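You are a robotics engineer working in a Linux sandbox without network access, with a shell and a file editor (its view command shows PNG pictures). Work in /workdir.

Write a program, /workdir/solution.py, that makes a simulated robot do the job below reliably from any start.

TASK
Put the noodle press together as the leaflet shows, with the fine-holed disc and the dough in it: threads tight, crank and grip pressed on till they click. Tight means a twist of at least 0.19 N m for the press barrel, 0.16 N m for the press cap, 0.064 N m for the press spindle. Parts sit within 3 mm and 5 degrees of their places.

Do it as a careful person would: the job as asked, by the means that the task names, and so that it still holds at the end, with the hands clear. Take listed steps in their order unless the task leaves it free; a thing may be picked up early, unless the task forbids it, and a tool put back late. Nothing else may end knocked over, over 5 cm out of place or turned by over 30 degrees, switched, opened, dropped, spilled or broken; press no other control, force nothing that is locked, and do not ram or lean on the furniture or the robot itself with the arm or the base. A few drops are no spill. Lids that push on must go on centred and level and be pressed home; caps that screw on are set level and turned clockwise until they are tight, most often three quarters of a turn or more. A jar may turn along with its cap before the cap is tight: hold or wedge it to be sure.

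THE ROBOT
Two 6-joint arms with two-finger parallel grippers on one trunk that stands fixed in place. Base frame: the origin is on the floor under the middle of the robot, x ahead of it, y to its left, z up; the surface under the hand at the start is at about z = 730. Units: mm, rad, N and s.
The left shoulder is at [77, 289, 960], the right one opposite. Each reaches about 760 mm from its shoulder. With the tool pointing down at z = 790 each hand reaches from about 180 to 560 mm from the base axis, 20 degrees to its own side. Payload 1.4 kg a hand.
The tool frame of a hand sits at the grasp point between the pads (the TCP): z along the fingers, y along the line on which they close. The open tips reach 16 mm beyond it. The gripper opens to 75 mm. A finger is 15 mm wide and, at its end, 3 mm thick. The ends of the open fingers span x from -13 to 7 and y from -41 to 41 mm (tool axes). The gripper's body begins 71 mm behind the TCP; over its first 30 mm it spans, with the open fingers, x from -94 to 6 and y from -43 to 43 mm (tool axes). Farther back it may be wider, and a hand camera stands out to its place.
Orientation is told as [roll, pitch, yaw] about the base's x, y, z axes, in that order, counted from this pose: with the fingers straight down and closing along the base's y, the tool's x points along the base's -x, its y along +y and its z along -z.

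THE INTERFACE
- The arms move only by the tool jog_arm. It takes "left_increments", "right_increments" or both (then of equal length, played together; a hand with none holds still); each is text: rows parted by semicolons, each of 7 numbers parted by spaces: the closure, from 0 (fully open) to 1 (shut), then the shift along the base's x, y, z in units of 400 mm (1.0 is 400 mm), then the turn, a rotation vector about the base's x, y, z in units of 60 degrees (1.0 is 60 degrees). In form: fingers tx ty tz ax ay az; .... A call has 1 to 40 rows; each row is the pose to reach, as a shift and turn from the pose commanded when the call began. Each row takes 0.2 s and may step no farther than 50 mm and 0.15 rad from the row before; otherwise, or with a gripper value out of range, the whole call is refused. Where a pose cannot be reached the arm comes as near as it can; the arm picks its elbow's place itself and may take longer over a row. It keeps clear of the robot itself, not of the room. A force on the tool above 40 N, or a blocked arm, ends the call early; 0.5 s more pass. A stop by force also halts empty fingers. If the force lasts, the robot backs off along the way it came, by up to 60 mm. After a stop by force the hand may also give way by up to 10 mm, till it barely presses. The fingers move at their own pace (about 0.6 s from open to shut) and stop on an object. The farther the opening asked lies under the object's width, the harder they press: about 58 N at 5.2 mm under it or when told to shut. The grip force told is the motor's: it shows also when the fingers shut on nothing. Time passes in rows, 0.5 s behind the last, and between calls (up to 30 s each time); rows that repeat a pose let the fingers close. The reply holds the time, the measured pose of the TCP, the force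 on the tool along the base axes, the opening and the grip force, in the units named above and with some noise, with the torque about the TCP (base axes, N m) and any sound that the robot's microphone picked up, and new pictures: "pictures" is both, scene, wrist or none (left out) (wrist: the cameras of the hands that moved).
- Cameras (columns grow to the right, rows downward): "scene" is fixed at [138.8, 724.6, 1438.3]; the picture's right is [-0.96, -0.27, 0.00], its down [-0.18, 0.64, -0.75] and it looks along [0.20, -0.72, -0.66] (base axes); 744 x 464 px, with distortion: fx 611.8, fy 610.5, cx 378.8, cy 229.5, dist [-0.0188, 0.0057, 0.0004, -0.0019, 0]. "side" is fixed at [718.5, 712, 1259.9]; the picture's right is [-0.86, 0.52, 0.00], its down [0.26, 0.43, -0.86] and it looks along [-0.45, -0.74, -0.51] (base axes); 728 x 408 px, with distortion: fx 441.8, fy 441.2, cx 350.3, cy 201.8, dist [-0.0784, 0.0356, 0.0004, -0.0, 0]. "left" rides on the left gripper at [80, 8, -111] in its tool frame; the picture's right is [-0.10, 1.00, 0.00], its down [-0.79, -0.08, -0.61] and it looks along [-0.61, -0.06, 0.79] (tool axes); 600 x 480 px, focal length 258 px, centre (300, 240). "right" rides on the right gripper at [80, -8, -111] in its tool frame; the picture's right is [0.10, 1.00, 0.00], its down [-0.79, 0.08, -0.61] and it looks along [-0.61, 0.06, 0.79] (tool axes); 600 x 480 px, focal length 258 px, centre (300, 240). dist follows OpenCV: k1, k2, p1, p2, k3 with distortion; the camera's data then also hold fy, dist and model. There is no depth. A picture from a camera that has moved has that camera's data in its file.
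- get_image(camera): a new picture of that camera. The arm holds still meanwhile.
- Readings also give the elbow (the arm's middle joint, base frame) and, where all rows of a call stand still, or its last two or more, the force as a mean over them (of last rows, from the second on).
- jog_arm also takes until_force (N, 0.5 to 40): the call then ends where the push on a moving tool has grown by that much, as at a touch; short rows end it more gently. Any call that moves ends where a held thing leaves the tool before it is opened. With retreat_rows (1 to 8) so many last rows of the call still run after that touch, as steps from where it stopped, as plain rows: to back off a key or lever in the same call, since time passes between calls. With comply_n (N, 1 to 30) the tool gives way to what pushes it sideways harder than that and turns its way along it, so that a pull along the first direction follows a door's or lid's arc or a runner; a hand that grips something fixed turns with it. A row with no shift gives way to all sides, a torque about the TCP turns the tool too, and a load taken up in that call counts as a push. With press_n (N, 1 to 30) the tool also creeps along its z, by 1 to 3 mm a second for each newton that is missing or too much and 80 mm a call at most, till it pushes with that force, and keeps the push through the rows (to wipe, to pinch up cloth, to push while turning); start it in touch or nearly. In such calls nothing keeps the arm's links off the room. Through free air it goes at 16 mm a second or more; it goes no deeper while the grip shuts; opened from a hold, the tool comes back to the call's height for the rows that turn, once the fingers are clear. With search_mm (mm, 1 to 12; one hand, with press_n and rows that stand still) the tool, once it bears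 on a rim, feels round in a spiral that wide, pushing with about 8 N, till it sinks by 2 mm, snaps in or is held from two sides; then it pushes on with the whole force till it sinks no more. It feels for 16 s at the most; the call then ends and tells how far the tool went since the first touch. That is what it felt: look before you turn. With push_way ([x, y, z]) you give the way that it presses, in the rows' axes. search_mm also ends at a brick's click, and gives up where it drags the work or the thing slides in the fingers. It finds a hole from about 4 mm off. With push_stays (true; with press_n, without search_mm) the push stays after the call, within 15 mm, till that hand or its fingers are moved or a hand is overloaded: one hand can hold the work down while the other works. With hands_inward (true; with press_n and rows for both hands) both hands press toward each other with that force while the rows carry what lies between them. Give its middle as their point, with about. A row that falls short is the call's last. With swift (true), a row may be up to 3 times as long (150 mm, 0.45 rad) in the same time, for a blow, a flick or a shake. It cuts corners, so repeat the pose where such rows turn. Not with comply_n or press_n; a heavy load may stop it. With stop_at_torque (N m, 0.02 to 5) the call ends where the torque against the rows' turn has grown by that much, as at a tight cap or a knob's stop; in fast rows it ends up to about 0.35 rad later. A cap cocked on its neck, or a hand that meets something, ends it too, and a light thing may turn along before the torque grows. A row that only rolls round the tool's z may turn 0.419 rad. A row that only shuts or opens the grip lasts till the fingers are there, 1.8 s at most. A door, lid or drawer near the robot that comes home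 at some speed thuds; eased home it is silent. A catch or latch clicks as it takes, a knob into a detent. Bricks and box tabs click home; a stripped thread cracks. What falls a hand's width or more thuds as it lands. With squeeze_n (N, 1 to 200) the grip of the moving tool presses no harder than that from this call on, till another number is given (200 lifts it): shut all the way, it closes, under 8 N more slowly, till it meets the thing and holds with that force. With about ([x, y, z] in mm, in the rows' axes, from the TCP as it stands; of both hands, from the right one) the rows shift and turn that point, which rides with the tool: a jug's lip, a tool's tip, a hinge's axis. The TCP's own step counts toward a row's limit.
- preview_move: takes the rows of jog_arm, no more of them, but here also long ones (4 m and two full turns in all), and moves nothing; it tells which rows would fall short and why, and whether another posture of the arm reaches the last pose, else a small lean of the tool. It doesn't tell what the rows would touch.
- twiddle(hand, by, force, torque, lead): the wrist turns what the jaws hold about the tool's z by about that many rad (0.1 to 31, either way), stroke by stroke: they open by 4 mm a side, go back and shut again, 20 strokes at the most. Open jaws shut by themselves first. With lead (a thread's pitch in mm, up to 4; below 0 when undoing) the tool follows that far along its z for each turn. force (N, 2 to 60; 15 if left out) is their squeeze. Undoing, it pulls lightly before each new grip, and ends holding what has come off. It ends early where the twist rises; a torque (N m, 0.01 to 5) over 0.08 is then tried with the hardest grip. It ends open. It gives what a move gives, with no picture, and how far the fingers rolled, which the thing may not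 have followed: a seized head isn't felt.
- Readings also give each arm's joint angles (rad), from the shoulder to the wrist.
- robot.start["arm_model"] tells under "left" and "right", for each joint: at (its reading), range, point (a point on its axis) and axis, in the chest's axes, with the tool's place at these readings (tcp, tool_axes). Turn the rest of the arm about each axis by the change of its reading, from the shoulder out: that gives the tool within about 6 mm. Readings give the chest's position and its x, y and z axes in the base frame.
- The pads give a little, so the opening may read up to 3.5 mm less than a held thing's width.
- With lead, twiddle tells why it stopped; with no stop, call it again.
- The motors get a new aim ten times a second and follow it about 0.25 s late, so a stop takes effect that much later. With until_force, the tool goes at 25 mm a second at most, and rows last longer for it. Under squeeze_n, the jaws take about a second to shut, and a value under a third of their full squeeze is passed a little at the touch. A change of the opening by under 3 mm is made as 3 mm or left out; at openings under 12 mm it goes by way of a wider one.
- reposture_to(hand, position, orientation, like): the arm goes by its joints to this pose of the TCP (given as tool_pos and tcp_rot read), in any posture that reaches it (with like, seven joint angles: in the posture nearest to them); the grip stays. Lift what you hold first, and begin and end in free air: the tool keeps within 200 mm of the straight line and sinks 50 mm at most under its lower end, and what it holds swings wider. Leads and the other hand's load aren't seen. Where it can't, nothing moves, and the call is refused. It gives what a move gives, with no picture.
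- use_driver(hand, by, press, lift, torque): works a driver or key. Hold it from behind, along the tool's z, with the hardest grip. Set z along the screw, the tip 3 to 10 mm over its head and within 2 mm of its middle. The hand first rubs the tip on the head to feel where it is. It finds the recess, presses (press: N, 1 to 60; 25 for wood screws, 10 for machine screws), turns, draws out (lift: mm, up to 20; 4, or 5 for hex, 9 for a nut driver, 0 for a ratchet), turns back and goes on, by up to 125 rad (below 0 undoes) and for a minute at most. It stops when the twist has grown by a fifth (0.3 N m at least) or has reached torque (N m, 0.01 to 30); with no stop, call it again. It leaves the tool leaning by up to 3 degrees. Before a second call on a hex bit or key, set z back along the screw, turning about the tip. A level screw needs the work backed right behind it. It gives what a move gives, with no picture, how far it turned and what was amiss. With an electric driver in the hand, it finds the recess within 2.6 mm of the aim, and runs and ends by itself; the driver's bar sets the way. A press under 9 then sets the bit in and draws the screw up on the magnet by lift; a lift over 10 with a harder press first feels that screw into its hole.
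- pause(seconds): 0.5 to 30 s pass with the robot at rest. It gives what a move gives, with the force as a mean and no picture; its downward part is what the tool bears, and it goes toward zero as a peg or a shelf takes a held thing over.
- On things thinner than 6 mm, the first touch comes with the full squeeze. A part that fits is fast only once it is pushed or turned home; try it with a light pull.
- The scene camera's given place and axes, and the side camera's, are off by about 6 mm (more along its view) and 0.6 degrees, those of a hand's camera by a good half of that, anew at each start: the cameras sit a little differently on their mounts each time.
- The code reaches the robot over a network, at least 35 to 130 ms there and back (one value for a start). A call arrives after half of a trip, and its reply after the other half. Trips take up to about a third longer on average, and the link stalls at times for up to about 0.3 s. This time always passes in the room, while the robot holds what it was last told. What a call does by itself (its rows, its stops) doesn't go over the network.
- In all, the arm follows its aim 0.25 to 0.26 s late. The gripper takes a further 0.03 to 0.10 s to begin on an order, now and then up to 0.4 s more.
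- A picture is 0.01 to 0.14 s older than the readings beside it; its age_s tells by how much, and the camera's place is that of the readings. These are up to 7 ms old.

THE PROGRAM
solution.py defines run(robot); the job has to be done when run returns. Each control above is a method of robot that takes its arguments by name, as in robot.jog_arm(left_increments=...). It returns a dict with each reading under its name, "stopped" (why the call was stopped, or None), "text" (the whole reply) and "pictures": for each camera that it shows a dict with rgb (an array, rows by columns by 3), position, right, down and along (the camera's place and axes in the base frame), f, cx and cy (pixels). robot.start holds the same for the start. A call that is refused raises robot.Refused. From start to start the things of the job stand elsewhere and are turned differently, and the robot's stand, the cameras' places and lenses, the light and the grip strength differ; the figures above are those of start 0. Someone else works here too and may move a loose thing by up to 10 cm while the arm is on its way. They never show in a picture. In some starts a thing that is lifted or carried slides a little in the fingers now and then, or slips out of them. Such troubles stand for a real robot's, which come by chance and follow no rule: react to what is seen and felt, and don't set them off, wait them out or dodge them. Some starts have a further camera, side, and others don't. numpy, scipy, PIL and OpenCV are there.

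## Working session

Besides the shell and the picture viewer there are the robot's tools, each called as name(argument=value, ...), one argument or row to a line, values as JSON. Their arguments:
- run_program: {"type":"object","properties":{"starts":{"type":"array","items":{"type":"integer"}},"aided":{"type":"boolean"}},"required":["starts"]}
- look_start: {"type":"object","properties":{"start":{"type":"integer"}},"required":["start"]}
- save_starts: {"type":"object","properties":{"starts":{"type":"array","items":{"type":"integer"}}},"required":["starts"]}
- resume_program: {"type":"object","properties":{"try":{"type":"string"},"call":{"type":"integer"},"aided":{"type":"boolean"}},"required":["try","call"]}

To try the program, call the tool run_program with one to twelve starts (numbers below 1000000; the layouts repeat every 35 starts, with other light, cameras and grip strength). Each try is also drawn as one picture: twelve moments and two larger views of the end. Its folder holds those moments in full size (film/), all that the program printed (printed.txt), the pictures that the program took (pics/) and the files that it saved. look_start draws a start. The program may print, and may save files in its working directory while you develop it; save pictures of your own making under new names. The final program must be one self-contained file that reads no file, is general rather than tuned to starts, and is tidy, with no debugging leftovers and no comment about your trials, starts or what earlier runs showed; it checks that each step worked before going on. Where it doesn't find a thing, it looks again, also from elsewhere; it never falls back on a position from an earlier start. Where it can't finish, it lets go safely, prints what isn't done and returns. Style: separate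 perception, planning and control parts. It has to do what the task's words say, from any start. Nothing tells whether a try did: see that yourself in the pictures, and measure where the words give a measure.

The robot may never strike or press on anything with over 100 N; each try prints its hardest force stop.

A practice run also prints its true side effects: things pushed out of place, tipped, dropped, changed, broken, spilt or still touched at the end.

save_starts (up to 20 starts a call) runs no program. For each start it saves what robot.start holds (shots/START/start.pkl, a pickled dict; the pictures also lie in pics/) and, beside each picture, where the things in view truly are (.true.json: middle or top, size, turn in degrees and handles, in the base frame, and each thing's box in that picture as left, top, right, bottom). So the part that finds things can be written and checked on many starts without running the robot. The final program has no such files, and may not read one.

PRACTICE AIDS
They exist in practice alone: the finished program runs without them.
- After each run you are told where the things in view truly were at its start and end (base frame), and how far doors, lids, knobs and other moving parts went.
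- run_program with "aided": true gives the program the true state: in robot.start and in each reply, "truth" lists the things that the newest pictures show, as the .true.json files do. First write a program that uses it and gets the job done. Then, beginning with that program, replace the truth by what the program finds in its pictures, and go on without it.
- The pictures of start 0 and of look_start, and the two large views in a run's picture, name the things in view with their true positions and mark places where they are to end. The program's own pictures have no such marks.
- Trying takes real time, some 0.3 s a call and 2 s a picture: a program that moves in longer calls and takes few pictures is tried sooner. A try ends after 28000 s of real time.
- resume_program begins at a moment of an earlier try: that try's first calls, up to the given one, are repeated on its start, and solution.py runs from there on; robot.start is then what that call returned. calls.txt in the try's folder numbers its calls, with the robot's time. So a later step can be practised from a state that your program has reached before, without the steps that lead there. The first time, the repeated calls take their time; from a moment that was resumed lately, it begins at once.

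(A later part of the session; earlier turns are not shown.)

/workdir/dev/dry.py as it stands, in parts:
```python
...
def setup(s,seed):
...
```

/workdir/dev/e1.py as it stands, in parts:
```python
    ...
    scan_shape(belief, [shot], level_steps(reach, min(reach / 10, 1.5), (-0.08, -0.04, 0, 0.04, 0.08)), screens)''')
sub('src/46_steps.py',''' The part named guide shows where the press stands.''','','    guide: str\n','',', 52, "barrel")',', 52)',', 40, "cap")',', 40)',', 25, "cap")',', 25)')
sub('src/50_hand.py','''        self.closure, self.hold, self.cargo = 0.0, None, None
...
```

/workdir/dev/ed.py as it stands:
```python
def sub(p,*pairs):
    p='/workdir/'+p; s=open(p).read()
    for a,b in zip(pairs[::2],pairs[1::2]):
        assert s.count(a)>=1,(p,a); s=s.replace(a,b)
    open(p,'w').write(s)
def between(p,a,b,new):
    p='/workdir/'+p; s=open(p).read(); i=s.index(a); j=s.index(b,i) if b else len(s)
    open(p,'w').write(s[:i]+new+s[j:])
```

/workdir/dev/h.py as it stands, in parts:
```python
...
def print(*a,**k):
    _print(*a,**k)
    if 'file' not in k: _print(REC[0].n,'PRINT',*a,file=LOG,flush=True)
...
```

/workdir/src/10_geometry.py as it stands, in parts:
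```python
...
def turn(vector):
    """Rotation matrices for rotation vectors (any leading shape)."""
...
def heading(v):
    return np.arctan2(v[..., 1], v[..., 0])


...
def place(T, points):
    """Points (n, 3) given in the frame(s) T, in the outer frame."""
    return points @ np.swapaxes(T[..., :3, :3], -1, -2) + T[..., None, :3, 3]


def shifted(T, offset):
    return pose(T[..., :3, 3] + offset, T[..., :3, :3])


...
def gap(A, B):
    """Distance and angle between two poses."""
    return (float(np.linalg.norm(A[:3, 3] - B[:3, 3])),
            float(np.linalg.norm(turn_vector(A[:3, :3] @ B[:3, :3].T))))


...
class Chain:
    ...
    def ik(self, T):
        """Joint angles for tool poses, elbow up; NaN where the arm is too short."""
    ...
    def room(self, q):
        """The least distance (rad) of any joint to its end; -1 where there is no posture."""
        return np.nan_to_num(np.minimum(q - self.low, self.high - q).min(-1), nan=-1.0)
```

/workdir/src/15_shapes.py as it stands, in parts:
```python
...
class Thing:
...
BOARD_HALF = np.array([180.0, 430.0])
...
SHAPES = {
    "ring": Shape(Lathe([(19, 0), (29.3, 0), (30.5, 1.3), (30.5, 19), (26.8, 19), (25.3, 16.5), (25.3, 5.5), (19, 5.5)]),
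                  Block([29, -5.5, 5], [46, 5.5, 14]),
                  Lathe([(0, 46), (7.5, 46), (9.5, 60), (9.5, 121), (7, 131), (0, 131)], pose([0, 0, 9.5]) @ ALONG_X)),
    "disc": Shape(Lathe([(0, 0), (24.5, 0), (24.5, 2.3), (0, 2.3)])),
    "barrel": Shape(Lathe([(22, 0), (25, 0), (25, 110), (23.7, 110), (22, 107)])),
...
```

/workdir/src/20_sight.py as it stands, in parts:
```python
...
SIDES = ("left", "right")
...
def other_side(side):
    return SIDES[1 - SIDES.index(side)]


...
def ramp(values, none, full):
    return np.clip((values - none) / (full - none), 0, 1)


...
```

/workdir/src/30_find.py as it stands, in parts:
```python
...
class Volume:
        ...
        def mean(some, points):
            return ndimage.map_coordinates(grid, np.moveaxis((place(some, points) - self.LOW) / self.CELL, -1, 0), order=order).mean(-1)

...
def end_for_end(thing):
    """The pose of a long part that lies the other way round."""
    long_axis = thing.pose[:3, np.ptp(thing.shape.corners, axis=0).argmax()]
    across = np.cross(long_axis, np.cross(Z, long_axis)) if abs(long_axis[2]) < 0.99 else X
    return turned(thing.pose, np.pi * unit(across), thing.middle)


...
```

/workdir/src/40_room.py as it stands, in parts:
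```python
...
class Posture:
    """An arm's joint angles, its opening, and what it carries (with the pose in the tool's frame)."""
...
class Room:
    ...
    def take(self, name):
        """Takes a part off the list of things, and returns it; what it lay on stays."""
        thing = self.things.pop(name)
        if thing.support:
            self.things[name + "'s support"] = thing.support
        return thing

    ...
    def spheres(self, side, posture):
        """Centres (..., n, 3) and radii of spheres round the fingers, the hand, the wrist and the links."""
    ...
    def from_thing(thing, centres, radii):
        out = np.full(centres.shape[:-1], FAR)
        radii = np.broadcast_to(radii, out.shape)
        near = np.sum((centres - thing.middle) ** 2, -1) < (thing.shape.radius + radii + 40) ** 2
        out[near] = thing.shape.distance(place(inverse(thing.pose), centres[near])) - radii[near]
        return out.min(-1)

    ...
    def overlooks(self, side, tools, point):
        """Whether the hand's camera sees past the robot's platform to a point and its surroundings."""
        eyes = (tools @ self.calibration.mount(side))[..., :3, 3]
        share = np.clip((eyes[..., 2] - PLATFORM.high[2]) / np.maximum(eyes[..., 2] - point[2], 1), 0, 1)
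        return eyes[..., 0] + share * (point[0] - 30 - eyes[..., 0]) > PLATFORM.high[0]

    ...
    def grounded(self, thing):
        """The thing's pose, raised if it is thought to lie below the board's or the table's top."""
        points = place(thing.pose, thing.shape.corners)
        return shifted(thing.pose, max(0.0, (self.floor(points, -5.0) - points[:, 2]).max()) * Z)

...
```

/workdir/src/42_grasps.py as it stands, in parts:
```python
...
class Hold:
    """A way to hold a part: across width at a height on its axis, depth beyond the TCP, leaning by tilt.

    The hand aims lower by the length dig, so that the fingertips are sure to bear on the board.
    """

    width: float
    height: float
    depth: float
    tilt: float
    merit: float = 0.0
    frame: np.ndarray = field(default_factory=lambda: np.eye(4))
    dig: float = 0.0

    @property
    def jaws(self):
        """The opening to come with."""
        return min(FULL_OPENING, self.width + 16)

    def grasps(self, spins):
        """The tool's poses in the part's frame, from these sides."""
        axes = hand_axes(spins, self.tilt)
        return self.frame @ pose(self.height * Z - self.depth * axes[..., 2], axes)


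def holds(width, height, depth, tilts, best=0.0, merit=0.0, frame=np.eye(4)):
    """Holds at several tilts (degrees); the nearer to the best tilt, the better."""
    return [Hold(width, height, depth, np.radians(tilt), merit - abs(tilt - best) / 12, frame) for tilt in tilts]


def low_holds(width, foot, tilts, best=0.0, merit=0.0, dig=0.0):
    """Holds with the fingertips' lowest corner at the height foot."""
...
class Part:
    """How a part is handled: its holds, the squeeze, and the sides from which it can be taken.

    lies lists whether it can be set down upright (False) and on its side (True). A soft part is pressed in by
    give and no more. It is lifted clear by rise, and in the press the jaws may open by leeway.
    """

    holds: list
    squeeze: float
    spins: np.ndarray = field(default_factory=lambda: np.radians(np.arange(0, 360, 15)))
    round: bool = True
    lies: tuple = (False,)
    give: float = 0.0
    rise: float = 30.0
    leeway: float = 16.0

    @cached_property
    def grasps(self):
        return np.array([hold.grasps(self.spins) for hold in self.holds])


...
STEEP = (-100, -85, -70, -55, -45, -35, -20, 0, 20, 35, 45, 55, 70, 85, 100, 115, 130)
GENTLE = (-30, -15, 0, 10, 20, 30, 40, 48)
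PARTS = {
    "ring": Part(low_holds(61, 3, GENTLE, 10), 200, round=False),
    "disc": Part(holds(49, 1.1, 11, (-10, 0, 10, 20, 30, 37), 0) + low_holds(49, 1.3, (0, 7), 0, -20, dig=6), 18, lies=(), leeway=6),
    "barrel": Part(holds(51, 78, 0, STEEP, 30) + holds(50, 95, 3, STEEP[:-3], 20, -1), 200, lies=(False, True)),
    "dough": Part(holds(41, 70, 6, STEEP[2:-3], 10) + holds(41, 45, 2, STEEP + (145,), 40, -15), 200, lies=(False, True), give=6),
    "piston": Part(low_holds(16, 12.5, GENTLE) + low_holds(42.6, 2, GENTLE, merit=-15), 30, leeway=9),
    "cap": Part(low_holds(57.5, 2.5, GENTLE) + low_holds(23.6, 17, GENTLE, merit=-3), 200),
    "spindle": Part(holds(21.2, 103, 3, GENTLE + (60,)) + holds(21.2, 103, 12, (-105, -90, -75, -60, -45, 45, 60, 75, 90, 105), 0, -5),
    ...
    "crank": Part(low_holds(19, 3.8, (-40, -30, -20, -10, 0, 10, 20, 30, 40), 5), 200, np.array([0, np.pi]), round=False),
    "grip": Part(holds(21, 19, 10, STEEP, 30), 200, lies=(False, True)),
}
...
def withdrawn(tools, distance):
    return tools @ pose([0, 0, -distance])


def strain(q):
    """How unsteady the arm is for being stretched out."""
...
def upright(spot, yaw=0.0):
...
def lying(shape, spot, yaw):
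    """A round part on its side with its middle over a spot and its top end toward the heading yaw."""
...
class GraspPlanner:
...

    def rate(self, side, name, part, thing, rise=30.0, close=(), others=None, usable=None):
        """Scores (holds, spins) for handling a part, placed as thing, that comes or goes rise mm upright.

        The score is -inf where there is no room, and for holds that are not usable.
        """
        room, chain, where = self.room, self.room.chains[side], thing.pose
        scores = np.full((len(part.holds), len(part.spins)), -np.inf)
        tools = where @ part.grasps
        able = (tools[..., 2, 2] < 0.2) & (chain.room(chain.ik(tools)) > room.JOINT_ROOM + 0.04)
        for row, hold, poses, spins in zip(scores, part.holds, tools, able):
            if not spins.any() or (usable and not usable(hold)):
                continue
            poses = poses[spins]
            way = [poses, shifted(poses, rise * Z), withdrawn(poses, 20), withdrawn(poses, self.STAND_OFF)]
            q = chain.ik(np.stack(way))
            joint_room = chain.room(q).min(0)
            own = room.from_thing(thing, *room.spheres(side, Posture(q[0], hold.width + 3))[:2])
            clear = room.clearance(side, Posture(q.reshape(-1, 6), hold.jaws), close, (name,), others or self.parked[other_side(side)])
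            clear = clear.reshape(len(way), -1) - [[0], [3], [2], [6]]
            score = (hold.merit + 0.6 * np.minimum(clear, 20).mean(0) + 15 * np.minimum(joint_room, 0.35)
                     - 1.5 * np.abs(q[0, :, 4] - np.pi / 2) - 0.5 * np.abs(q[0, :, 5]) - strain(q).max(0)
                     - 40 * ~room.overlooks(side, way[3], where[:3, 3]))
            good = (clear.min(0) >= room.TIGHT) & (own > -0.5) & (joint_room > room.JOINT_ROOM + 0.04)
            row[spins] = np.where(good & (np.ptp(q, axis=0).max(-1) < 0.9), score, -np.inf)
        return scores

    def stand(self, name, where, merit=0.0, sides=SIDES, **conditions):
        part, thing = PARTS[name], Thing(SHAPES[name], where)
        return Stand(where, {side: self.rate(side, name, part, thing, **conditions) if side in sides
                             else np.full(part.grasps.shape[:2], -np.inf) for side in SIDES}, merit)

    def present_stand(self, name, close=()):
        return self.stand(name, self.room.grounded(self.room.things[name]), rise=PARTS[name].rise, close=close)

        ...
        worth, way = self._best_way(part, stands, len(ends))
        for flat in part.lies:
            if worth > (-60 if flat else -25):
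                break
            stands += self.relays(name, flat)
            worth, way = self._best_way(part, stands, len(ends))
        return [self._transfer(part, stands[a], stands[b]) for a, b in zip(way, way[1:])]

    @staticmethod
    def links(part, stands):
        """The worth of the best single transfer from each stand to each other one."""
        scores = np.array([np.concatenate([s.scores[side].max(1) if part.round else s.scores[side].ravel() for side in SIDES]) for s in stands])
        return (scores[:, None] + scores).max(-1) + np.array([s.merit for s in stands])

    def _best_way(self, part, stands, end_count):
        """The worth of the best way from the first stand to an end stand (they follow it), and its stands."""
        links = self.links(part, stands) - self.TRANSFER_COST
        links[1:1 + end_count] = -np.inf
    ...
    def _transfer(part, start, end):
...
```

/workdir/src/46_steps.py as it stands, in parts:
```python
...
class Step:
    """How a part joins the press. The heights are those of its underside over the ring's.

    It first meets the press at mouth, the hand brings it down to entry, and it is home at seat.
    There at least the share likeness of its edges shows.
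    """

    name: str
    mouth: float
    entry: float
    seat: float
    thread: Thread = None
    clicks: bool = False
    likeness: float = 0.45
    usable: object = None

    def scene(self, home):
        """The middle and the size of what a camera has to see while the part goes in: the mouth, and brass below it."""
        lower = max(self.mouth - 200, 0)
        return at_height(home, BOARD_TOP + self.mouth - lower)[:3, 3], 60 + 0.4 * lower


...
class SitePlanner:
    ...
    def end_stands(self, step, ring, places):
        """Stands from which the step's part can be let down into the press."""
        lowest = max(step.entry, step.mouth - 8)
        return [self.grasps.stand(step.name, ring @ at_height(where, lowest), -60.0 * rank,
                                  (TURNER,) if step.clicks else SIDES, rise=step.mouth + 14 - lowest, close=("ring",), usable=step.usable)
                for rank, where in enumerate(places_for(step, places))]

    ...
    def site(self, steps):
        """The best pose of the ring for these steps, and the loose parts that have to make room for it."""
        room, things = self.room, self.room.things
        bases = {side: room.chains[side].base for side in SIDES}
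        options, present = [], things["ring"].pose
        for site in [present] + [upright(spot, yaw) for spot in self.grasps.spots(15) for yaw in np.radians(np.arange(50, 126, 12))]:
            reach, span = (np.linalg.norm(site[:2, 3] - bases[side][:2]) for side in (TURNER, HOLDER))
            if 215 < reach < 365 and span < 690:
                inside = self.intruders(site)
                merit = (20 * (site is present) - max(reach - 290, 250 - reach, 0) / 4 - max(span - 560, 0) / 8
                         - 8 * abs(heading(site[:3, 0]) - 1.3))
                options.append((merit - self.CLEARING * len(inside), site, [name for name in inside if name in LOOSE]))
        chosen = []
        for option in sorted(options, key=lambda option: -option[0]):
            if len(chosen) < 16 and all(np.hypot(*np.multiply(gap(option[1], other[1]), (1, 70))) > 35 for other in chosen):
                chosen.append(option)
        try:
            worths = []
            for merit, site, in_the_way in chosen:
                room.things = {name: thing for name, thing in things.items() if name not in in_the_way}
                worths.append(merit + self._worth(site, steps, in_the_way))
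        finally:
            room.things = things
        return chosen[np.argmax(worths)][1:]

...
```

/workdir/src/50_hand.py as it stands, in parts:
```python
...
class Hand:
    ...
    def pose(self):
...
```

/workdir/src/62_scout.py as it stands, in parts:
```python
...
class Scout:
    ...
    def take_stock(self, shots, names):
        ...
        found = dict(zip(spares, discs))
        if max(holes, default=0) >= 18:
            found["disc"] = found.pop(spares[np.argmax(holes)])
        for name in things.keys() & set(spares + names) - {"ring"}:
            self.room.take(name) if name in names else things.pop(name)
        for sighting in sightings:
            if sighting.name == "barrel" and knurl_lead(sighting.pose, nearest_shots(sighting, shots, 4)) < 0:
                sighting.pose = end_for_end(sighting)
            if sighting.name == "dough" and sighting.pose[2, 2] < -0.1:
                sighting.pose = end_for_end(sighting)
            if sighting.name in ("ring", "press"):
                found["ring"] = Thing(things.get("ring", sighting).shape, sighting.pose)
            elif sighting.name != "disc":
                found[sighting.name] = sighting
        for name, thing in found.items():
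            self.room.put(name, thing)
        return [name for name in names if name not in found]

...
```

```bash
cd /workdir/dev; cat > t1.py <<'E'
from dry import *
def rich(name):
    if name=='dough': return [h for hh in (12,25,40,55,70) for d in (2,6,10) for h in holds(41,hh,d,range(-170,180,10))]
    if name=='barrel': return [h for hh in (15,30,55,78,95) for d in (2,6,9) for h in holds(51,hh,d,range(-170,180,10))]
    if name=='grip': return [h for hh in (9,19,27) for d in (8,10,12) for h in holds(21,hh,d,range(-170,180,10))]
    if name=='piston': return [h for w,hh in ((16,19),(42.6,6)) for d in (8,10,12) for h in holds(w,hh,d,range(-170,180,10))]
for s,name in [(8,'grip'),(24,'grip'),(2,'dough'),(11,'dough'),(23,'dough'),(27,'dough'),(31,'dough'),(14,'barrel'),(21,'piston'),(32,'piston'),(8,'piston'),(3,'piston')]:
    job,_=setup(s,0); room=job.room; t=room.things[name]
    if name=='grip':
        for n in ['spindle','crank','barrel','dough','piston','cap']: room.take(n)
    print(s,name,t.middle,t.pose[:3,2],'now',job.grasps.present_stand(name).best)
    H=rich(name)
    for h in H: h.merit=0
    part=Part(H,200,np.radians(np.arange(0,360,7.5)))
    for side in SIDES:
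        sc=job.grasps.rate(side,name,part,Thing(t.shape,room.grounded(t)))
        out=[]
        for h in np.argsort(-sc.max(1))[:400]:
            if np.isfinite(sc[h].max()):
                tool=t.pose@part.grasps[h,sc[h].argmax()]; q=room.chains[side].ik(tool)
                out.append('h%d d%d t%d:%d(q%.2f)'%(H[h].height,H[h].depth,round(np.degrees(H[h].tilt)),sc[h].max(),q[2]))
        if out: print('  ',side,len(out),' '.join(out[:9]))
E
OMP_NUM_THREADS=1 python3 t1.py
```

```text
8 grip [ 568.19 -304.31  751.85] [-0.47  0.88  0.  ] now -inf
24 grip [ 596.75 -534.42  752.51] [0.69 0.72 0.  ] now -inf
   right 22 h9 d12 t-90:7(q0.90) h9 d12 t140:7(q0.83) h19 d12 t140:7(q0.82) h27 d12 t140:7(q0.82) h19 d12 t-90:6(q0.87) h9 d12 t130:5(q0.76) h27 d12 t-90:5(q0.83) h19 d12 t130:5(q0.74) h27 d12 t130:1(q0.72)
2 dough [687.53 139.23 764.61] [0.85 0.02 0.52] now -inf
   left 17 h25 d10 t100:15(q1.03) h40 d10 t110:15(q1.17) h25 d10 t110:15(q1.27) h25 d6 t100:14(q1.00) h40 d6 t110:14(q1.15) h12 d10 t100:14(q1.07) h12 d6 t100:14(q1.04) h55 d10 t110:14(q1.06) h25 d6 t110:14(q1.17)
11 dough [635.16  94.9  769.75] [0.75 0.04 0.67] now -inf
   left 5 h12 d10 t90:14(q1.39) h25 d10 t90:14(q1.24) h12 d10 t80:14(q1.08) h12 d6 t80:12(q0.96) h25 d10 t80:10(q0.87)
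23 dough [636.24  77.66 758.64] [0.96 0.06 0.27] now -inf
   left 15 h25 d10 t120:15(q1.37) h25 d10 t110:15(q1.09) h12 d10 t110:15(q1.06) h12 d6 t110:15(q1.05) h25 d6 t120:14(q1.35) h25 d6 t110:14(q1.07) h12 d10 t120:14(q1.35) h12 d6 t120:14(q1.34) h12 d2 t110:14(q1.03)
   right 2 h12 d10 t110:-16(q0.62) h25 d10 t120:-49(q0.47)
27 dough [692.58  28.89 755.31] [ 0.99 -0.03  0.12] now -inf
   left 6 h12 d6 t130:12(q1.00) h12 d10 t130:12(q0.94) h12 d2 t130:9(q0.87) h25 d10 t130:8(q0.79) h12 d10 t120:5(q0.74) h12 d6 t120:-40(q0.51)
   right 1 h25 d10 t130:-25(q0.54)
31 dough [639.15 -22.58 751.35] [ 1.   -0.01  0.01] now -inf
   left 6 h12 d10 t130:13(q1.03) h12 d6 t130:8(q0.84) h12 d2 t130:7(q0.81) h25 d10 t130:4(q0.71) h12 d10 t120:-36(q0.55) h12 d6 t120:-50(q0.49)
   right 6 h25 d10 t130:14(q1.00) h12 d10 t130:13(q1.11) h12 d6 t130:11(q0.95) h12 d10 t120:10(q0.89) h12 d6 t120:8(q0.86) h12 d2 t120:-19(q0.62)
14 barrel [609.79 -27.53 764.41] [ 0.96  0.15 -0.23] now -inf
   left 35 h15 d9 t140:16(q1.05) h15 d6 t140:15(q1.04) h15 d9 t130:15(q1.16) h30 d9 t140:15(q1.13) h15 d6 t130:15(q1.15) h30 d9 t130:15(q1.06) h30 d6 t140:15(q1.11) h15 d2 t140:15(q1.18) h15 d9 t120:15(q1.08)
   right 29 h55 d9 t140:17(q1.10) h15 d9 t130:16(q1.09) h55 d6 t140:16(q1.09) h30 d9 t140:16(q1.07) h15 d6 t130:16(q1.07) h30 d6 t140:16(q1.06) h55 d2 t140:16(q1.06) h15 d2 t130:16(q1.06) h30 d2 t140:15(q1.12)
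21 piston [607.68 220.44 748.85] [0.6  0.02 0.8 ] now -inf
   left 12 h19 d12 t80:17(q1.64) h19 d12 t70:17(q1.38) h19 d10 t80:17(q1.64) h19 d10 t70:17(q1.35) h19 d8 t80:16(q1.60) h19 d12 t60:16(q1.02) h6 d12 t60:14(q1.10) h6 d12 t70:13(q1.44) h6 d10 t60:13(q1.06)
32 piston [568.54  48.98 748.33] [ 0.42 -0.01  0.91] now 8.607094161256674
   left 13 h19 d12 t70:16(q1.61) h19 d12 t60:15(q1.29) h19 d10 t70:15(q1.60) h19 d12 t50:15(q1.05) h6 d12 t50:14(q1.07) h6 d12 t60:14(q1.40) h6 d10 t60:13(q1.33) h6 d12 t70:13(q1.64) h6 d8 t60:13(q1.32)
   right 8 h19 d12 t60:15(q1.05) h6 d12 t60:11(q0.94) h19 d12 t70:11(q0.91) h19 d10 t70:10(q0.90) h6 d8 t60:10(q0.92) h6 d10 t60:6(q0.77) h6 d12 t70:-9(q0.65) h19 d12 t50:-53(q0.46)
8 piston [624.55 145.83 747.72] [0.41 0.01 0.91] now -24.122210795849494
   left 13 h19 d12 t70:16(q1.49) h19 d12 t60:16(q1.22) h19 d10 t70:16(q1.48) h6 d12 t60:14(q1.29) h6 d10 t60:13(q1.28) h6 d12 t70:13(q1.55) h6 d8 t60:13(q1.24) h6 d10 t70:13(q1.52) h6 d8 t70:12(q1.51)
3 piston [226.5   83.26 750.34] [-0.56  0.02  0.83] now -inf
   right 6 h19 d12 t80:12(q2.08) h19 d10 t80:11(q2.08) h19 d8 t80:11(q2.08) h19 d12 t70:11(q1.83) h19 d10 t70:10(q1.83) h6 d12 t70:8(q1.81)
```

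```bash
cd /workdir; cat src/30_find.py src/32_tell.py src/34_follow.py
```

```text
# =============================================================================
# Perception: finding the parts
# =============================================================================

YELLOW, RED, PLAIN = np.eye(3)
UPRIGHT, UPSIDE_DOWN, ON_SIDE, ON_FLANK = np.eye(3), turn(np.pi * X), turn(np.pi / 2 * Y), turn(np.pi / 2 * X)


@dataclass
class Rest:
    """A way for a part to lie: its axes, how many headings differ, how unusual it is, and what it lies on."""

    axes: np.ndarray
    headings: int = 1
    oddity: float = 0.0
    support: str = None
    height: float = 0.0

    def shape(self, name):
        return SHAPES[name].joined(SHAPES[self.support], pose(-self.height * Z)) if self.support else SHAPES[name]

    def poses(self, shape):
        """The shape's poses with its middle over the origin."""
        axes = turn(np.linspace(0, 2 * np.pi, self.headings, endpoint=False)[:, None] * Z) @ self.axes
        lowest = (shape.corners @ self.axes.T)[:, 2].min()
        return pose(-(axes @ shape.middle) * [1, 1, 0] - lowest * Z, axes)


# The colours of each part, and its ways to lie.
LOOKS = {
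    "ring": (YELLOW + RED, [Rest(UPRIGHT, 36)]),
    "press": (YELLOW + RED, [Rest(UPRIGHT, 36)]),
    "barrel": (YELLOW, [Rest(ON_SIDE, 24), Rest(UPRIGHT)]),
    "dough": (YELLOW, [Rest(UPRIGHT), Rest(ON_SIDE, 24)]),
    "cap": (YELLOW, [Rest(UPRIGHT), Rest(UPSIDE_DOWN, oddity=0.1)]),
    "piston": (YELLOW, [Rest(UPRIGHT), Rest(UPSIDE_DOWN, oddity=0.1)]),
    "disc": (YELLOW, [Rest(UPRIGHT, support="post", height=10), Rest(UPRIGHT, oddity=0.1)]),
    "grip": (RED, [Rest(ON_SIDE, 24), Rest(UPRIGHT, oddity=0.1)]),
    "spindle": (PLAIN, [Rest(UPRIGHT, 24, support="block"), Rest(ON_SIDE, 36, 0.15)]),
    "crank": (PLAIN, [Rest(UPRIGHT, 36, support="bar", height=8), Rest(UPRIGHT, 36, 0.15), Rest(ON_FLANK, 36, 0.15), Rest(ON_FLANK.T, 36, 0.15)]),
}


@dataclass
class Sighting(Thing):
    """A place where a part may be."""

    name: str
    rest: Rest
    tilted: bool = False
    score: float = 0.0

    @property
    def support(self):
        return self.rest.support and Thing(SHAPES[self.rest.support], self.pose @ pose(-self.rest.height * Z))

    def overlaps(self, other):
        points = place(inverse(other.pose) @ self.pose, self.shape.probes[0])
        return np.linalg.norm(self.middle - other.middle) < 18 or np.mean(other.shape.distance(points) < 0) > 0.04


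def floor_height(local, spread=0.0):
    """The height of the board or the table under points; both in the board's frame."""
    return np.where(np.all(np.abs(local[..., :2]) < BOARD_HALF + np.asarray(spread)[..., None], -1), 0.0, TABLE_TOP - BOARD_TOP)


class Volume:
    """The space over the workplace, carved by pictures: how surely each cell holds something of each colour."""

    CELL = 3.5
    LOW, HIGH = np.array([-250.0, -490.0, -14.0]), np.array([330.0, 490.0, 130.0])

    def __init__(self, board_pose, shots):
        self.board_pose = board_pose
        self.random = np.random.default_rng(0)
        lines = [np.arange(a, b, self.CELL, dtype=np.float32) for a, b in zip(self.LOW, self.HIGH)]
        self.cells = np.stack(np.meshgrid(*lines, indexing="ij"), -1)
        slices = self.cells.reshape(len(self.cells), -1, 3)
        tallies = np.zeros(slices.shape[:2] + (6,), np.float32)
        for shot in shots:
            materials = shot.materials()
            for points, tally in zip(slices, tallies):
                self._vote(shot, materials, points, tally)
        self.filled = np.empty_like(self.cells)
        for filled, tally in zip(self.filled.reshape(slices.shape), tallies):
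            filled[:] = ramp(tally[:, :3] / (tally[:, [4, 4, 5]] + 0.1), 0.25, 0.7) * ramp(tally[:, 3:4] / (tally[:, 4:5] + 0.1), 0.4, 0.05)

    def _vote(self, shot, materials, points, tally):
        """Adds what a shot shows at points to their tally: yellow, red, plain, empty, all votes, and those that could be plain."""
        camera = (inverse(self.board_pose) @ shot.camera).astype(np.float32)
        live = np.flatnonzero((tally[:, 3] < 2.5) & ((points - camera[:3, 3]) @ camera[:3, 2] > 40))
        pixels = shot.project(points[live], camera)
        seen = shot.sees(pixels)
        rays = points[live[seen]] - camera[:3, 3]
        yellow, red, table, board = sample(materials, pixels[seen]).T
        over_board = floor_height(camera[:3, 3] + rays * camera[2, 3] / np.maximum(-rays[:, 2:], 1e-3), -4.0) == 0
        empty = np.where(over_board, board, np.maximum(board, table))
        plain = (1 - yellow) * (1 - red) * (1 - empty)
        weight = 300 / np.maximum(np.linalg.norm(rays, axis=1), 200)
        tally[live[seen]] += weight[:, None] * np.c_[yellow, red, plain * over_board, empty, np.ones(len(rays)), np.where(over_board, 1, 1 - plain)]

    def clear(self, thing, margin=5.0):
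        """Empties the cells that a known thing accounts for."""
        shape, where = thing.shape, inverse(self.board_pose) @ thing.pose
        near = np.argwhere(self.filled.any(-1))
        points = place(inverse(where), self.cells[tuple(near.T)])
        close = shape.distance(points) < margin + 22
        near, points = near[close], points[close]
        planes = ConvexHull(shape.corners).equations
        inside = (points @ planes[:, :3].T + planes[:, 3]).max(1) < margin
        self.filled[tuple(near[inside].T)] = 0

    def _scores(self, grid, shape, poses, order):
        def mean(some, points):
            return ndimage.map_coordinates(grid, np.moveaxis((place(some, points) - self.LOW) / self.CELL, -1, 0), order=order).mean(-1)

        inner, shell = shape.probes
        return np.concatenate([mean(some, inner) - 0.8 * mean(some, shell) for some in np.array_split(poses, len(poses) // 500 + 1)])

    def _refine(self, grid, shape, where, free):
        """Climbs from a pose to the best one near it: on its level, or else free to tilt and rise."""
        spread = np.array([4, 4, 4, 0.2, 0.2, 0.15] if free else [3, 3, 0, 0, 0, 0.08])
        for scale in np.geomspace(1.0, 0.15, 14 if free else 6):
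            steps = np.vstack([np.zeros(6), self.random.normal(0, scale * spread, (80, 6))])
            middle = place(where, shape.middle[None])[0]
            poses = pose(middle + steps[:, :3], turn(steps[:, 3:])) @ pose(-middle) @ where
            corners = place(poses, shape.corners)
            sunk = (floor_height(corners, -3.0) - corners[..., 2]).max(-1)
            scores = self._scores(grid, shape, poses, 1) - 0.02 * free * np.maximum(np.abs(sunk) - 1.5, 0)
            where = poses[scores.argmax()]
        return scores.max(), where

    def sightings(self, name, count, fallen):
        """The likeliest ways for a part to lie at each of count places; one that has fallen may lean on anything."""
        colour, rests = LOOKS[name]
        grid = np.minimum(self.filled @ colour.astype(np.float32), 1)
        spots = self.cells[::2, ::2, 0][ndimage.maximum_filter(grid[:, :, :14].max(2), 3)[::2, ::2] > 0.5]
        spots[:, 2] = floor_height(spots)
        shapes = [rest.shape(name) for rest in rests]
        origins = [rest.poses(shape) for rest, shape in zip(rests, shapes)]
        scores = [np.array([self._scores(grid, shape, shifted(origin, spots), 0) for origin in poses])
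                  for shape, poses in zip(shapes, origins)]
        best = np.max([each.max(0) - rest.oddity for each, rest in zip(scores, rests)], 0)
        out = []
        for _ in range(count):
            if best.max(initial=0) < 0.15:
                break
            near = np.linalg.norm(spots - spots[best.argmax()], axis=1) < max(SHAPES[name].radius, 30)
            best[near] = 0
            for rest, shape, poses, each in zip(rests, shapes, origins, scores):
                k, spot = np.unravel_index(np.where(near, each, -1).argmax(), each.shape)
                overhangs = np.any(np.abs(spots[spot, :2]) > BOARD_HALF - 0.4 * shape.radius)
                for tilted in (False, True) if (overhangs or fallen) and not rest.support else (False,):
                    score, where = self._refine(grid, shape, shifted(poses[k], spots[spot]), tilted)
                    out.append(Sighting(shape, self.board_pose @ where, name, rest, tilted, score - rest.oddity - 0.07 * tilted))
        return out


def resting_belief(thing, shift=8.0, spin=0.15, tilt=0.008):
    """A belief about a thing that rests on something, which is the less level the greater tilt is."""
    return Belief(thing.shape, thing.pose, [shift, shift, max(1.5, 25 * tilt), tilt, tilt, spin], pose(thing.middle))


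def nearest_shots(thing, shots, count):
    """The nearest shots that show a thing."""
    def distance(shot):
        ahead = (thing.middle - shot.camera[:3, 3]) @ shot.camera[:3, 2] > 40
        share = shot.sees(shot.project(place(thing.pose, thing.shape.corners))).mean()
        return np.linalg.norm(thing.middle - shot.camera[:3, 3]) / share ** 2 if ahead and share > 0.5 else np.inf

    return sorted((shot for shot in shots if distance(shot) < np.inf), key=distance)[:count]


def end_for_end(thing):
    """The pose of a long part that lies the other way round."""
    long_axis = thing.pose[:3, np.ptp(thing.shape.corners, axis=0).argmax()]
    across = np.cross(long_axis, np.cross(Z, long_axis)) if abs(long_axis[2]) < 0.99 else X
    return turned(thing.pose, np.pi * unit(across), thing.middle)


def confirm(sighting, shots):
    """Lays a sighting on the edges in the shots, and adds to its score how well they agree."""
    shots = nearest_shots(sighting, shots, 4)
    options = [sighting.pose] + [end_for_end(sighting)] * (sighting.name == "crank" or sighting.rest.axes is ON_SIDE and sighting.name in ("grip", "spindle"))
    beliefs = [resting_belief(Thing(sighting.shape, where), 3, 0.1, 0.2 if sighting.tilted else 0.008) for where in options]
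    for belief in beliefs:
        fit_shapes([belief], shots, (5, 2.5), shakes=0.7)
    best = max(beliefs, key=lambda belief: belief.match)
    sighting.pose, sighting.score = best.pose, sighting.score + best.match


def find_parts(board_pose, shots, wanted, known=()):
    """Sightings for the wanted parts (a name may come several times) that agree with each other and with known things."""
    volume, wanted, chosen = Volume(board_pose, shots), list(wanted), []
    for thing in known:
        volume.clear(thing)
    for least in (1.3, 1.0, 0.75):
        candidates = []
        for name in dict.fromkeys(wanted):
            found = volume.sightings(name, 2 + wanted.count(name), bool(known))
            top = max([sighting.score for sighting in found], default=0)
            candidates += [sighting for sighting in found if sighting.score > top - 0.25]
        for sighting in candidates:
            confirm(sighting, shots)
        for sighting in sorted(candidates, key=lambda sighting: -sighting.score):
            if sighting.name in wanted and sighting.score > least and not any(sighting.overlaps(other) for other in chosen):
                wanted.remove(sighting.name)
                chosen.append(sighting)
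                volume.clear(sighting)
    return chosen
# =============================================================================
# Perception: telling like things apart
# =============================================================================

def hole_count(disc, shot):
    """How many separate dark spots a shot shows on a disc's face."""
    line = np.arange(-21, 21.1, 0.35)
    face = np.stack(np.meshgrid(line, line, [2.3], indexing="ij"), -1)[:, :, 0]
    light = np.log(sample(shot.colours[..., 1], shot.project(place(disc, face))))
    dark = cv2.morphologyEx(light, cv2.MORPH_BLACKHAT, np.ones((15, 15))) * (np.hypot(face[..., 0], face[..., 1]) < 21)
    return ndimage.label(dark > max(0.05, 0.45 * np.percentile(dark, 99)))[1]


def square_heading(spindle, shot):
    """The heading, up to quarter turns, of the square on an upright spindle's head, and how well it matches."""
    head = Shape(Lathe([(0, 97), (10.6, 97), (10.6, 109), (0, 109)]), *SHAPES["spindle"].solids[1:], steel=True)
    found = []
    for spin in np.radians(np.arange(0, 90, 15)):
        where = pose(spindle[:3, 3], turn(spin * Z))
        whole = Belief(head, where, [2.5, 2.5, 1, 1e-4, 1e-4, 0.2], where @ pose(109 * Z))
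        scan_shape(whole, [shot], level_steps(6, 0.7))
        fit_shapes([whole], [shot], (2, 1.5))
        square = Belief(Shape(*head.solids[1:]), whole.pose, [0.2, 0.2, 0.2, 1e-4, 1e-4, 0.1], whole.pose @ pose(109 * Z))
        fit_shapes([square], [shot], (1.5, 1.5))
        found.append((heading(square.pose[:3, 0]), (whole.match + square.match) / 2))
    return max(found, key=lambda each: each[1])


def knurl_lead(barrel, shots):
    """How much more ribbed a barrel looks above its middle than below it; below zero if it is the other way up."""
    lead = 0.0
    for shot in shots:
        eye = place(inverse(barrel), shot.camera[None, :3, 3])[0]
        around = 25 * level(heading(eye) + np.arange(-0.9, 0.9, 0.02))
        bands = around + (55 + np.outer([1, -1], np.arange(8, 28, 2.0)))[..., None, None] * Z
        pixels = shot.project(place(barrel, bands))
        if shot.sees(pixels).all():
            light = sample(np.log(shot.rgb[..., 1] + np.float32(10)), pixels).mean(1)
            ribs = np.abs(light - ndimage.gaussian_filter1d(light, 3, axis=1)).mean(1)
            lead += (ribs[0] - ribs[1]) / (ribs.sum() + 0.01)
    return lead
# =============================================================================
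# Perception: keeping track of things from near
# =============================================================================

def refit(thing, shots, reaches=(12, 32)):
    """A belief about a resting thing that may have shifted, and perhaps turned a little."""
    tilt = 0.05 if thing.tilted else 0.008
    best = None
    for reach in reaches:
        belief = resting_belief(thing, reach / 2, tilt=tilt)
        scan_shape(belief, shots, level_steps(reach, 1.5, (-0.08, -0.04, 0, 0.04, 0.08)))
        fit_shapes([belief], shots, (5, 3, 2), shakes=0.7 * (len(shots) > 1))
        if best is None or belief.match > best.match + 0.08:
            best = belief
        if best.match > 0.65:
            break
    return best


def still_there(thing, shots):
    """Whether the shots show a resting thing about where it was; if so its pose is brought up to date."""
    shots = nearest_shots(thing, shots, 4)
    belief = refit(thing, shots, (9,))
    if belief.match > 0.6:
        thing.pose = belief.pose
    return belief.match > 0.6


def held_belief(tool, cargo, slide):
    """A belief about what a hand holds: centred by the jaws, free to slide and swing between them."""
    return Belief(cargo.shape, tool @ cargo.pose, [slide, slide / 3, slide, 0.005 * slide, 0.025 * slide, 0.005 * slide],
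                  tool @ pose(8 * Z))


def slide_steps(reach):
    """Steps by which a held thing may have slid and swung between the jaws."""
    line = np.arange(-reach, reach + 0.1, 1.5)
    return np.array([(x, 0, z, 0, swing, 0) for x in line for z in line for swing in line * 0.025])


def press_belief(ring, height, shift):
    """A belief about the press that lets it lean a little about its axis at a height."""
    return Belief(ring.shape, ring.pose, [shift, shift, 1 + shift / 4, 0.008, 0.008, 0.01 * shift], ring.pose @ pose(height * Z))


def find_press(press, shot, height, screens=(), reach=21):
    """A belief about the press from one shot, which may show it off its place by reach."""
    belief = press_belief(press, height, 0.4 * reach)
    scan_shape(belief, [shot], level_steps(reach, min(reach / 10, 1.5), (-0.08, -0.04, 0, 0.04, 0.08)), screens)
    fit_shapes([belief], [shot], (5, 3, 2), screens)
    return belief


def register(shot, thing, reach, screens=()):
    """Corrects a shot's camera so that it shows a thing where it is taken to be."""
    view = pose(thing.middle, turn_onto(Z, thing.middle - shot.camera[:3, 3]))
    belief = Belief(thing.shape, thing.pose, [reach / 2, reach / 2, 5, 0.02, 0.02, 0.02], view)
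    scan_shape(belief, [shot], level_steps(reach, 1.5), screens)
    fit_shapes([belief], [shot], (5, 3, 2), screens)
    shot.correct(thing.pose @ inverse(belief.pose))


def levelled(where, height):
    """The pose that stands upright and has the same point on its axis at a height."""
    return pose(place(where, height * Z[None])[0] - height * Z, turn(heading(where[:3, 0]) * Z))


class Watch:
    """Follows a held part and the press's mouth in two pictures at a time.

    One is the carrying hand's own. The other hand stands still at the side; the press shows where its camera is.
    """

    def __init__(self, cargo, press, mouth):
        self.cargo, self.press, self.mouth = cargo, press, mouth
        self.side_camera = None

    def update(self, own, side, anew):
        """Refits both, anew or from the last look. Tells whether the pictures show them."""
        cargo, press = held_belief(own.tool, self.cargo, 3.0 if anew else 1.2), self.press
        if anew:
            screens = [(cargo.shape, cargo.pose)]
            press = find_press(press, own, self.mouth, screens)
            side.mask_other_hand(own.tool, own.opening)
            register(side, Thing(press.shape.joined(cargo.shape, inverse(press.pose) @ cargo.pose), press.pose), 27)
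            side.mask_other_hand(own.tool, own.opening)
            scan_shape(cargo, [own, side], slide_steps(9), [(press.shape, press.pose)])
        else:
            side.correct(self.side_camera @ inverse(side.camera))
            side.mask_other_hand(own.tool, own.opening)
        press = press_belief(press, self.mouth, 2.5)
        cameras = fit_shapes([cargo, press], [own, side], (6, 3, 2), shakes=[0, 2])
        if min(cargo.match, press.match) < 0.5:
            return False
        self.cargo.pose, self.press.pose = inverse(own.tool) @ cargo.pose, levelled(press.pose, self.mouth)
        self.side_camera = self.press.pose @ inverse(press.pose) @ cameras[1]
        return True
```

```bash
cd /workdir/dev; cat > e9.py <<'E'
from ed import *
sub('src/42_grasps.py',
'''@dataclass
class Hold:
    """A way to hold a part: across width at a height on its axis, depth beyond the TCP, leaning by tilt.

    The hand aims lower by the length dig, so that the fingertips are sure to bear on the board.
    """
''','''@dataclass(eq=False)
class Hold:
    """A way to hold a part: across width at a height on its axis, depth beyond the TCP, leaning by tilt.

    The hand aims lower by the length dig, so that the fingertips are sure to bear on the board. The jaws come
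    wider than the part by gape. A makeshift is only good for fetching a part from an awkward place.
    """
''',
'''    dig: float = 0.0

''','''    dig: float = 0.0
    gape: float = 16.0
    makeshift: bool = False

''',
'self.width + 16)','self.width + self.gape)',
'''@dataclass
class Part:''','''def makeshifts(width, heights, *kinds):
    """Makeshift holds for a part on its side; each kind is a depth, a gape and a merit."""
    return [Hold(width, height, depth, np.radians(sign * tilt), merit, gape=gape, makeshift=True)
            for height in heights for depth, gape, merit in kinds for sign in (1, -1) for tilt in range(40, 150, 10)]


def ordinary(hold):
    return not hold.makeshift


@dataclass
class Part:''',
'''    give and no more. It is lifted clear by rise, and in the press the jaws may open by leeway.
''','''    give and no more. It is lifted clear by rise, and in the press the jaws may open by leeway. A reversible
    part is alike at both ends.
''',
'''    leeway: float = 16.0
''','''    leeway: float = 16.0
    reversible: bool = False
''',
'''holds(50, 95, 3, STEEP[:-3], 20, -1), 200, lies=(False, True)),''',
'''holds(50, 95, 3, STEEP[:-3], 20, -1)
                   + makeshifts(51, (22, 50, 85), (5, 16, -16), (9, 11, -26)), 200, lies=(False, True)),''',
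'''holds(41, 45, 2, STEEP + (145,), 40, -15), 200, lies=(False, True), give=6),''',
'''holds(41, 45, 2, STEEP + (145,), 40, -15)
                  + makeshifts(41, (48, 60, 71), (5, 16, -18), (9, 11, -28)), 200, lies=(False, True), give=6, reversible=True),''',
'''low_holds(16, 12.5, GENTLE) + low_holds(42.6, 2, GENTLE, merit=-15)''','''low_holds(16, 12.5, GENTLE + (60, 70, 80)) + low_holds(42.6, 2, GENTLE, merit=-15)''',
'''low_holds(57.5, 2.5, GENTLE) + low''','''low_holds(57.5, 2.5, GENTLE + (60, 70)) + low''',
'''Part(holds(21, 19, 10, STEEP, 30), 200,''','''Part(holds(21, 19, 10, STEEP, 30) + makeshifts(21, (9, 19, 28), (12, 16, -16), (12, 8, -26)), 200,''',
)
between('src/42_grasps.py','    def rate(self','    def stand(self','''    def rate(self, side, name, part, thing, rise=30.0, close=(), others=None, usable=ordinary):
        """Scores (holds, spins) for handling a part, placed as thing, that comes or goes rise mm upright.

        The score is -inf where there is no room, and for holds that are not usable.
        """
        room, chain, where = self.room, self.room.chains[side], thing.pose
        scores, tools = np.full(part.grasps.shape[:2], -np.inf), where @ part.grasps
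        able = (tools[..., 2, 2] < 0.2) & np.array([[usable(hold)] for hold in part.holds])
        able[able] = chain.room(chain.ik(tools[able])) > room.JOINT_ROOM + 0.04
        sizes = np.array([[(hold.width, hold.jaws)] for hold in part.holds])
        for width, jaws in np.unique(sizes[able.any(1), 0], axis=0):
            def clearance(q):
                return room.clearance(side, Posture(q, jaws), close, (name,), others or self.parked[other_side(side)])

            these = able & (sizes == (width, jaws)).all(-1)
            at_grasp = clearance(chain.ik(tools[these]))
            these[these] = at_grasp >= room.TIGHT
            poses = tools[these]
            way = [poses, shifted(poses, rise * Z), withdrawn(poses, 20), withdrawn(poses, self.STAND_OFF)]
            q = chain.ik(np.stack(way))
            joint_room = chain.room(q).min(0)
            own = room.from_thing(thing, *room.spheres(side, Posture(q[0], width + 3))[:2])
            clear = np.array([at_grasp[at_grasp >= room.TIGHT], clearance(q[1]) - 3, clearance(q[2]) - 2, clearance(q[3]) - 6])
            score = (0.6 * np.minimum(clear, 20).mean(0) + 15 * np.minimum(joint_room, 0.35)
                     - 1.5 * np.abs(q[0, :, 4] - np.pi / 2) - 0.5 * np.abs(q[0, :, 5]) - strain(q).max(0)
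                     - 40 * ~room.overlooks(side, way[3], where[:3, 3]))
            good = (clear.min(0) >= room.TIGHT) & (own > -0.5) & (joint_room > room.JOINT_ROOM + 0.04)
            scores[these] = np.where(good & (np.ptp(q, axis=0).max(-1) < 0.9), score, -np.inf)
        return scores + [[hold.merit] for hold in part.holds]

''')
between('src/42_grasps.py','    def present_stand(self','    @staticmethod\n    def links','''    def present_stand(self, name, **conditions):
        return self.stand(name, self.room.grounded(self.room.things[name]), rise=PARTS[name].rise, **conditions)

    def spots(self, stride):
        """Points on a grid over the board, and how far each lies from the nearer arm's base."""
        x, y = (np.arange(-half + 38, half - 37, stride) for half in BOARD_HALF)
        spots = place(self.room.calibration.board_pose, np.array([(a, b, 0) for a in x for b in y]))
        spans = np.min([np.linalg.norm((spots - chain.base)[:, :2], axis=1) for chain in self.room.chains.values()], 0)
        return [(spot, span) for spot, span in zip(spots, spans) if spot[0] > 230 and span < 560]

    def relays(self, name, flat, usable=ordinary):
        """Stands on free spots of the board: upright ones, or flat ones."""
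        shape, part = SHAPES[name], PARTS[name]
        yaws = np.radians(np.arange(0, 360, 45)) if flat or not part.round else [0.0]
        poses, spans = zip(*[(lying(shape, spot, yaw) if flat else upright(spot, yaw), span) for spot, span in self.spots(35) for yaw in yaws])
        footing = np.array([self.room.footing(Thing(shape, where), (name,)) for where in poses])
        merits = np.minimum(footing, 55) / 5 - 11 - 8 * flat - 20 * ramp(footing, 28, 12) - 8 * ramp(np.array(spans), 440, 560)
        chosen = []
        for k in np.argsort(-merits + self.room.random.uniform(0, 3, len(poses))):
            if footing[k] > 12 and len(chosen) < 110 and all(np.hypot(*np.multiply(gap(poses[k], poses[j]), (1, 90))) > 65 for j in chosen):
                chosen.append(k)
        return [self.stand(name, poses[k], merits[k], usable=usable) for k in chosen]

    def transfers(self, name, ends, close=()):
        """The best series of transfers that brings a part to one of the end stands; empty if there is none."""
        part, start = PARTS[name], self._start(name, ends, close)
        if not ends or not np.isfinite(start.best):
            return []
        handy = [part.holds[k] for scores in start.scores.values() for k in np.argsort(-scores.max(1))[:4] if np.isfinite(scores[k].max())]
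        stands = [start] + ends
        worth, way = self._best_way(part, stands, len(ends))
        for flat in part.lies:
            if worth > (-60 if flat else -25):
                break
            stands += self.relays(name, flat, lambda hold: ordinary(hold) or hold in handy)
            worth, way = self._best_way(part, stands, len(ends))
        return [self._transfer(part, stands[a], stands[b]) for a, b in zip(way, way[1:])]

    def _start(self, name, ends, close):
        """The stand where a part lies. Of the poses that tell the same of a leaning part, the handiest becomes its pose."""
        part, thing = PARTS[name], self.room.things[name]
        poses = [thing.pose]
        if part.round and abs(thing.pose[2, 2]) < 0.98:
            poses += [end_for_end(thing)] * part.reversible
            poses = [where @ pose(rotation=turn(heading(where[2]) * Z)) for where in poses]
        starts = []
        for thing.pose in poses:
            starts.append(self.present_stand(name, close=close, usable=lambda hold: True))
        best = np.argmax([max(self.links(part, [start] + ends)[0, 1:].max(initial=-np.inf), start.best - 60) for start in starts])
        thing.pose = poses[best]
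        return starts[best]

''')
sub('src/46_steps.py','    usable: object = None\n','    usable: object = ordinary\n',
'close=("ring",), usable=step.usable)','close=("ring",),\n                                  usable=lambda hold: ordinary(hold) and step.usable(hold))',
'''[upright(spot, yaw) for spot in self.grasps.spots(15) for''','''[upright(spot, yaw) for spot, _ in self.grasps.spots(15) for''')
sub('src/62_scout.py','''            if sighting.name == "dough" and sighting.pose[2, 2] < -0.1:
''','''            if sighting.name == "dough" and sighting.pose[2, 2] < 0:
''')
E
python3 e9.py; cd ..; grep -n "present_stand\|\.rate(\|spots(" src/*.py | cut -c1-170; cd dev; export OMP_NUM_THREADS=1; (python3 dry.py 0 2 8 10 14 24 28 32 > /tmp/d0.txt 2>&1 &  python3 dry.py 0 3 9 11 21 23 27 31 > /tmp/d1.txt 2>&1; wait); cat /tmp/d0.txt /tmp/d1.txt | sort -k2 -n | cut -c1-260
```

```text
src/42_grasps.py:193:        return Stand(where, {side: self.rate(side, name, part, thing, **conditions) if side in sides
src/42_grasps.py:196:    def present_stand(self, name, **conditions):
src/42_grasps.py:199:    def spots(self, stride):
src/42_grasps.py:210:        poses, spans = zip(*[(lying(shape, spot, yaw) if flat else upright(spot, yaw), span) for spot, span in self.spots(35) for yaw in yaws])
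src/42_grasps.py:243:            starts.append(self.present_stand(name, close=close, usable=lambda hold: True))
src/46_steps.py:122:        start, worths = self.grasps.present_stand("disc"), []
src/46_steps.py:133:        scores = self.grasps.rate(side, "ring", part, thing, 5, others=others)
src/46_steps.py:139:        scores = np.array([self.grasps.rate(side, "ring", RIM, self.room.things["ring"], 10) for side in SIDES])
src/46_steps.py:168:        for site in [present] + [upright(spot, yaw) for spot, _ in self.grasps.spots(15) for yaw in np.radians(np.arange(50, 126, 12))]:
src/46_steps.py:198:                freely = self.grasps.present_stand(step.name).best
src/46_steps.py:200:                loss = max(freely, -60) - max(self.grasps.present_stand(step.name).best, -60)
0 2 34s ok | disr rinr bar:r-45/95/3 bar:r35/78/0 dou:l-70/60/5 dou:l55/70/6 pis:r40/21/10 cap:r0/8/10 spir crar gri:r100/19/10 gri:r55/19/10
0 3 35s FAIL piston: no hand can bring the piston to its place | disl rinr bar:r140/50/5 bar:l55/78/0 bar:l35/78/0 dou:l45/70/6
0 8 41s ok | disl rinr bar:r55/78/0 bar:l35/78/0 dou:r20/70/6 pis:l60/21/10 cap:r0/8/10 spir crar gri:r-80/9/12 gri:r55/19/10 gri:r35/19/10
0 9 44s ok | rinr disr bar:r120/22/5 bar:r55/78/0 bar:l35/78/0 dou:l35/70/6 pis:r0/18/10 cap:r0/8/10 spir crar gri:r55/19/10
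0 10 37s ok | bar:r70/78/0 disr rinr bar:r35/78/0 gri:r115/19/10 dou:r35/70/6 pis:r0/18/10 cap:r0/8/10 spir crar gri:r85/19/10 gri:r55/19/10
0 11 53s ok | bar:r100/78/0 rinr disl bar:l-35/95/3 dou:l-90/71/5 dou:l55/70/6 pis:l20/20/10 cap:r0/8/10 spir crar gri:l-45/19/10 gri:r35/19/10
0 14 57s ok | dou:r0/70/6 rinr disr bar:r140/22/5 bar:l55/78/0 bar:l35/78/0 pis:l0/18/10 dou:r20/70/6 pis:l40/21/10 cap:r0/8/10 spir crar gri:r-85/19/10 gri:r55/19/10
0 21 32s ok | rinr disl bar:r-35/95/3 dou:r20/70/6 pis:l60/21/10 cap:r60/11/10 spir crar gri:r115/19/10 gri:r55/19/10
0 23 49s ok | gri:r-85/19/10 disr rinr bar:r55/78/0 bar:l35/78/0 pis:l0/18/10 dou:l-70/70/6 dou:l35/70/6 pis:l40/21/10 cap:r0/8/10 spir crar gri:r-85/19/10 gri:r55/19/10
0 24 33s ok | bar:r70/78/0 rinr disr bar:r35/78/0 dou:r35/70/6 pis:l40/21/10 cap:r0/8/10 spir crar gri:r-90/9/12 gri:r55/19/10
0 27 41s ok | disr rinr bar:r130/78/0 bar:r55/78/0 bar:l35/78/0 dou:l-55/70/6 dou:r20/70/6 pis:l40/21/10 cap:r48/11/10 spir crar crar gri:l130/19/10 gri:r55/19/10
0 28 37s ok | bar:r90/50/5 bar:r55/78/0 disr rinr bar:r35/78/0 dou:l55/70/6 pis:r0/18/10 cap:r0/8/10 spir crar gri:r100/19/10 gri:r55/19/10
0 31 39s ok | rinr disr bar:r70/85/5 bar:l35/78/0 dou:r-45/70/6 pis:r0/18/10 cap:r0/8/10 spir crar gri:r110/28/12 gri:r55/19/10
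0 32 37s ok | disr rinr bar:l-80/22/9 bar:r-35/95/3 dou:r35/70/6 pis:l60/21/10 cap:r0/8/10 spir crar gri:r55/19/10
```

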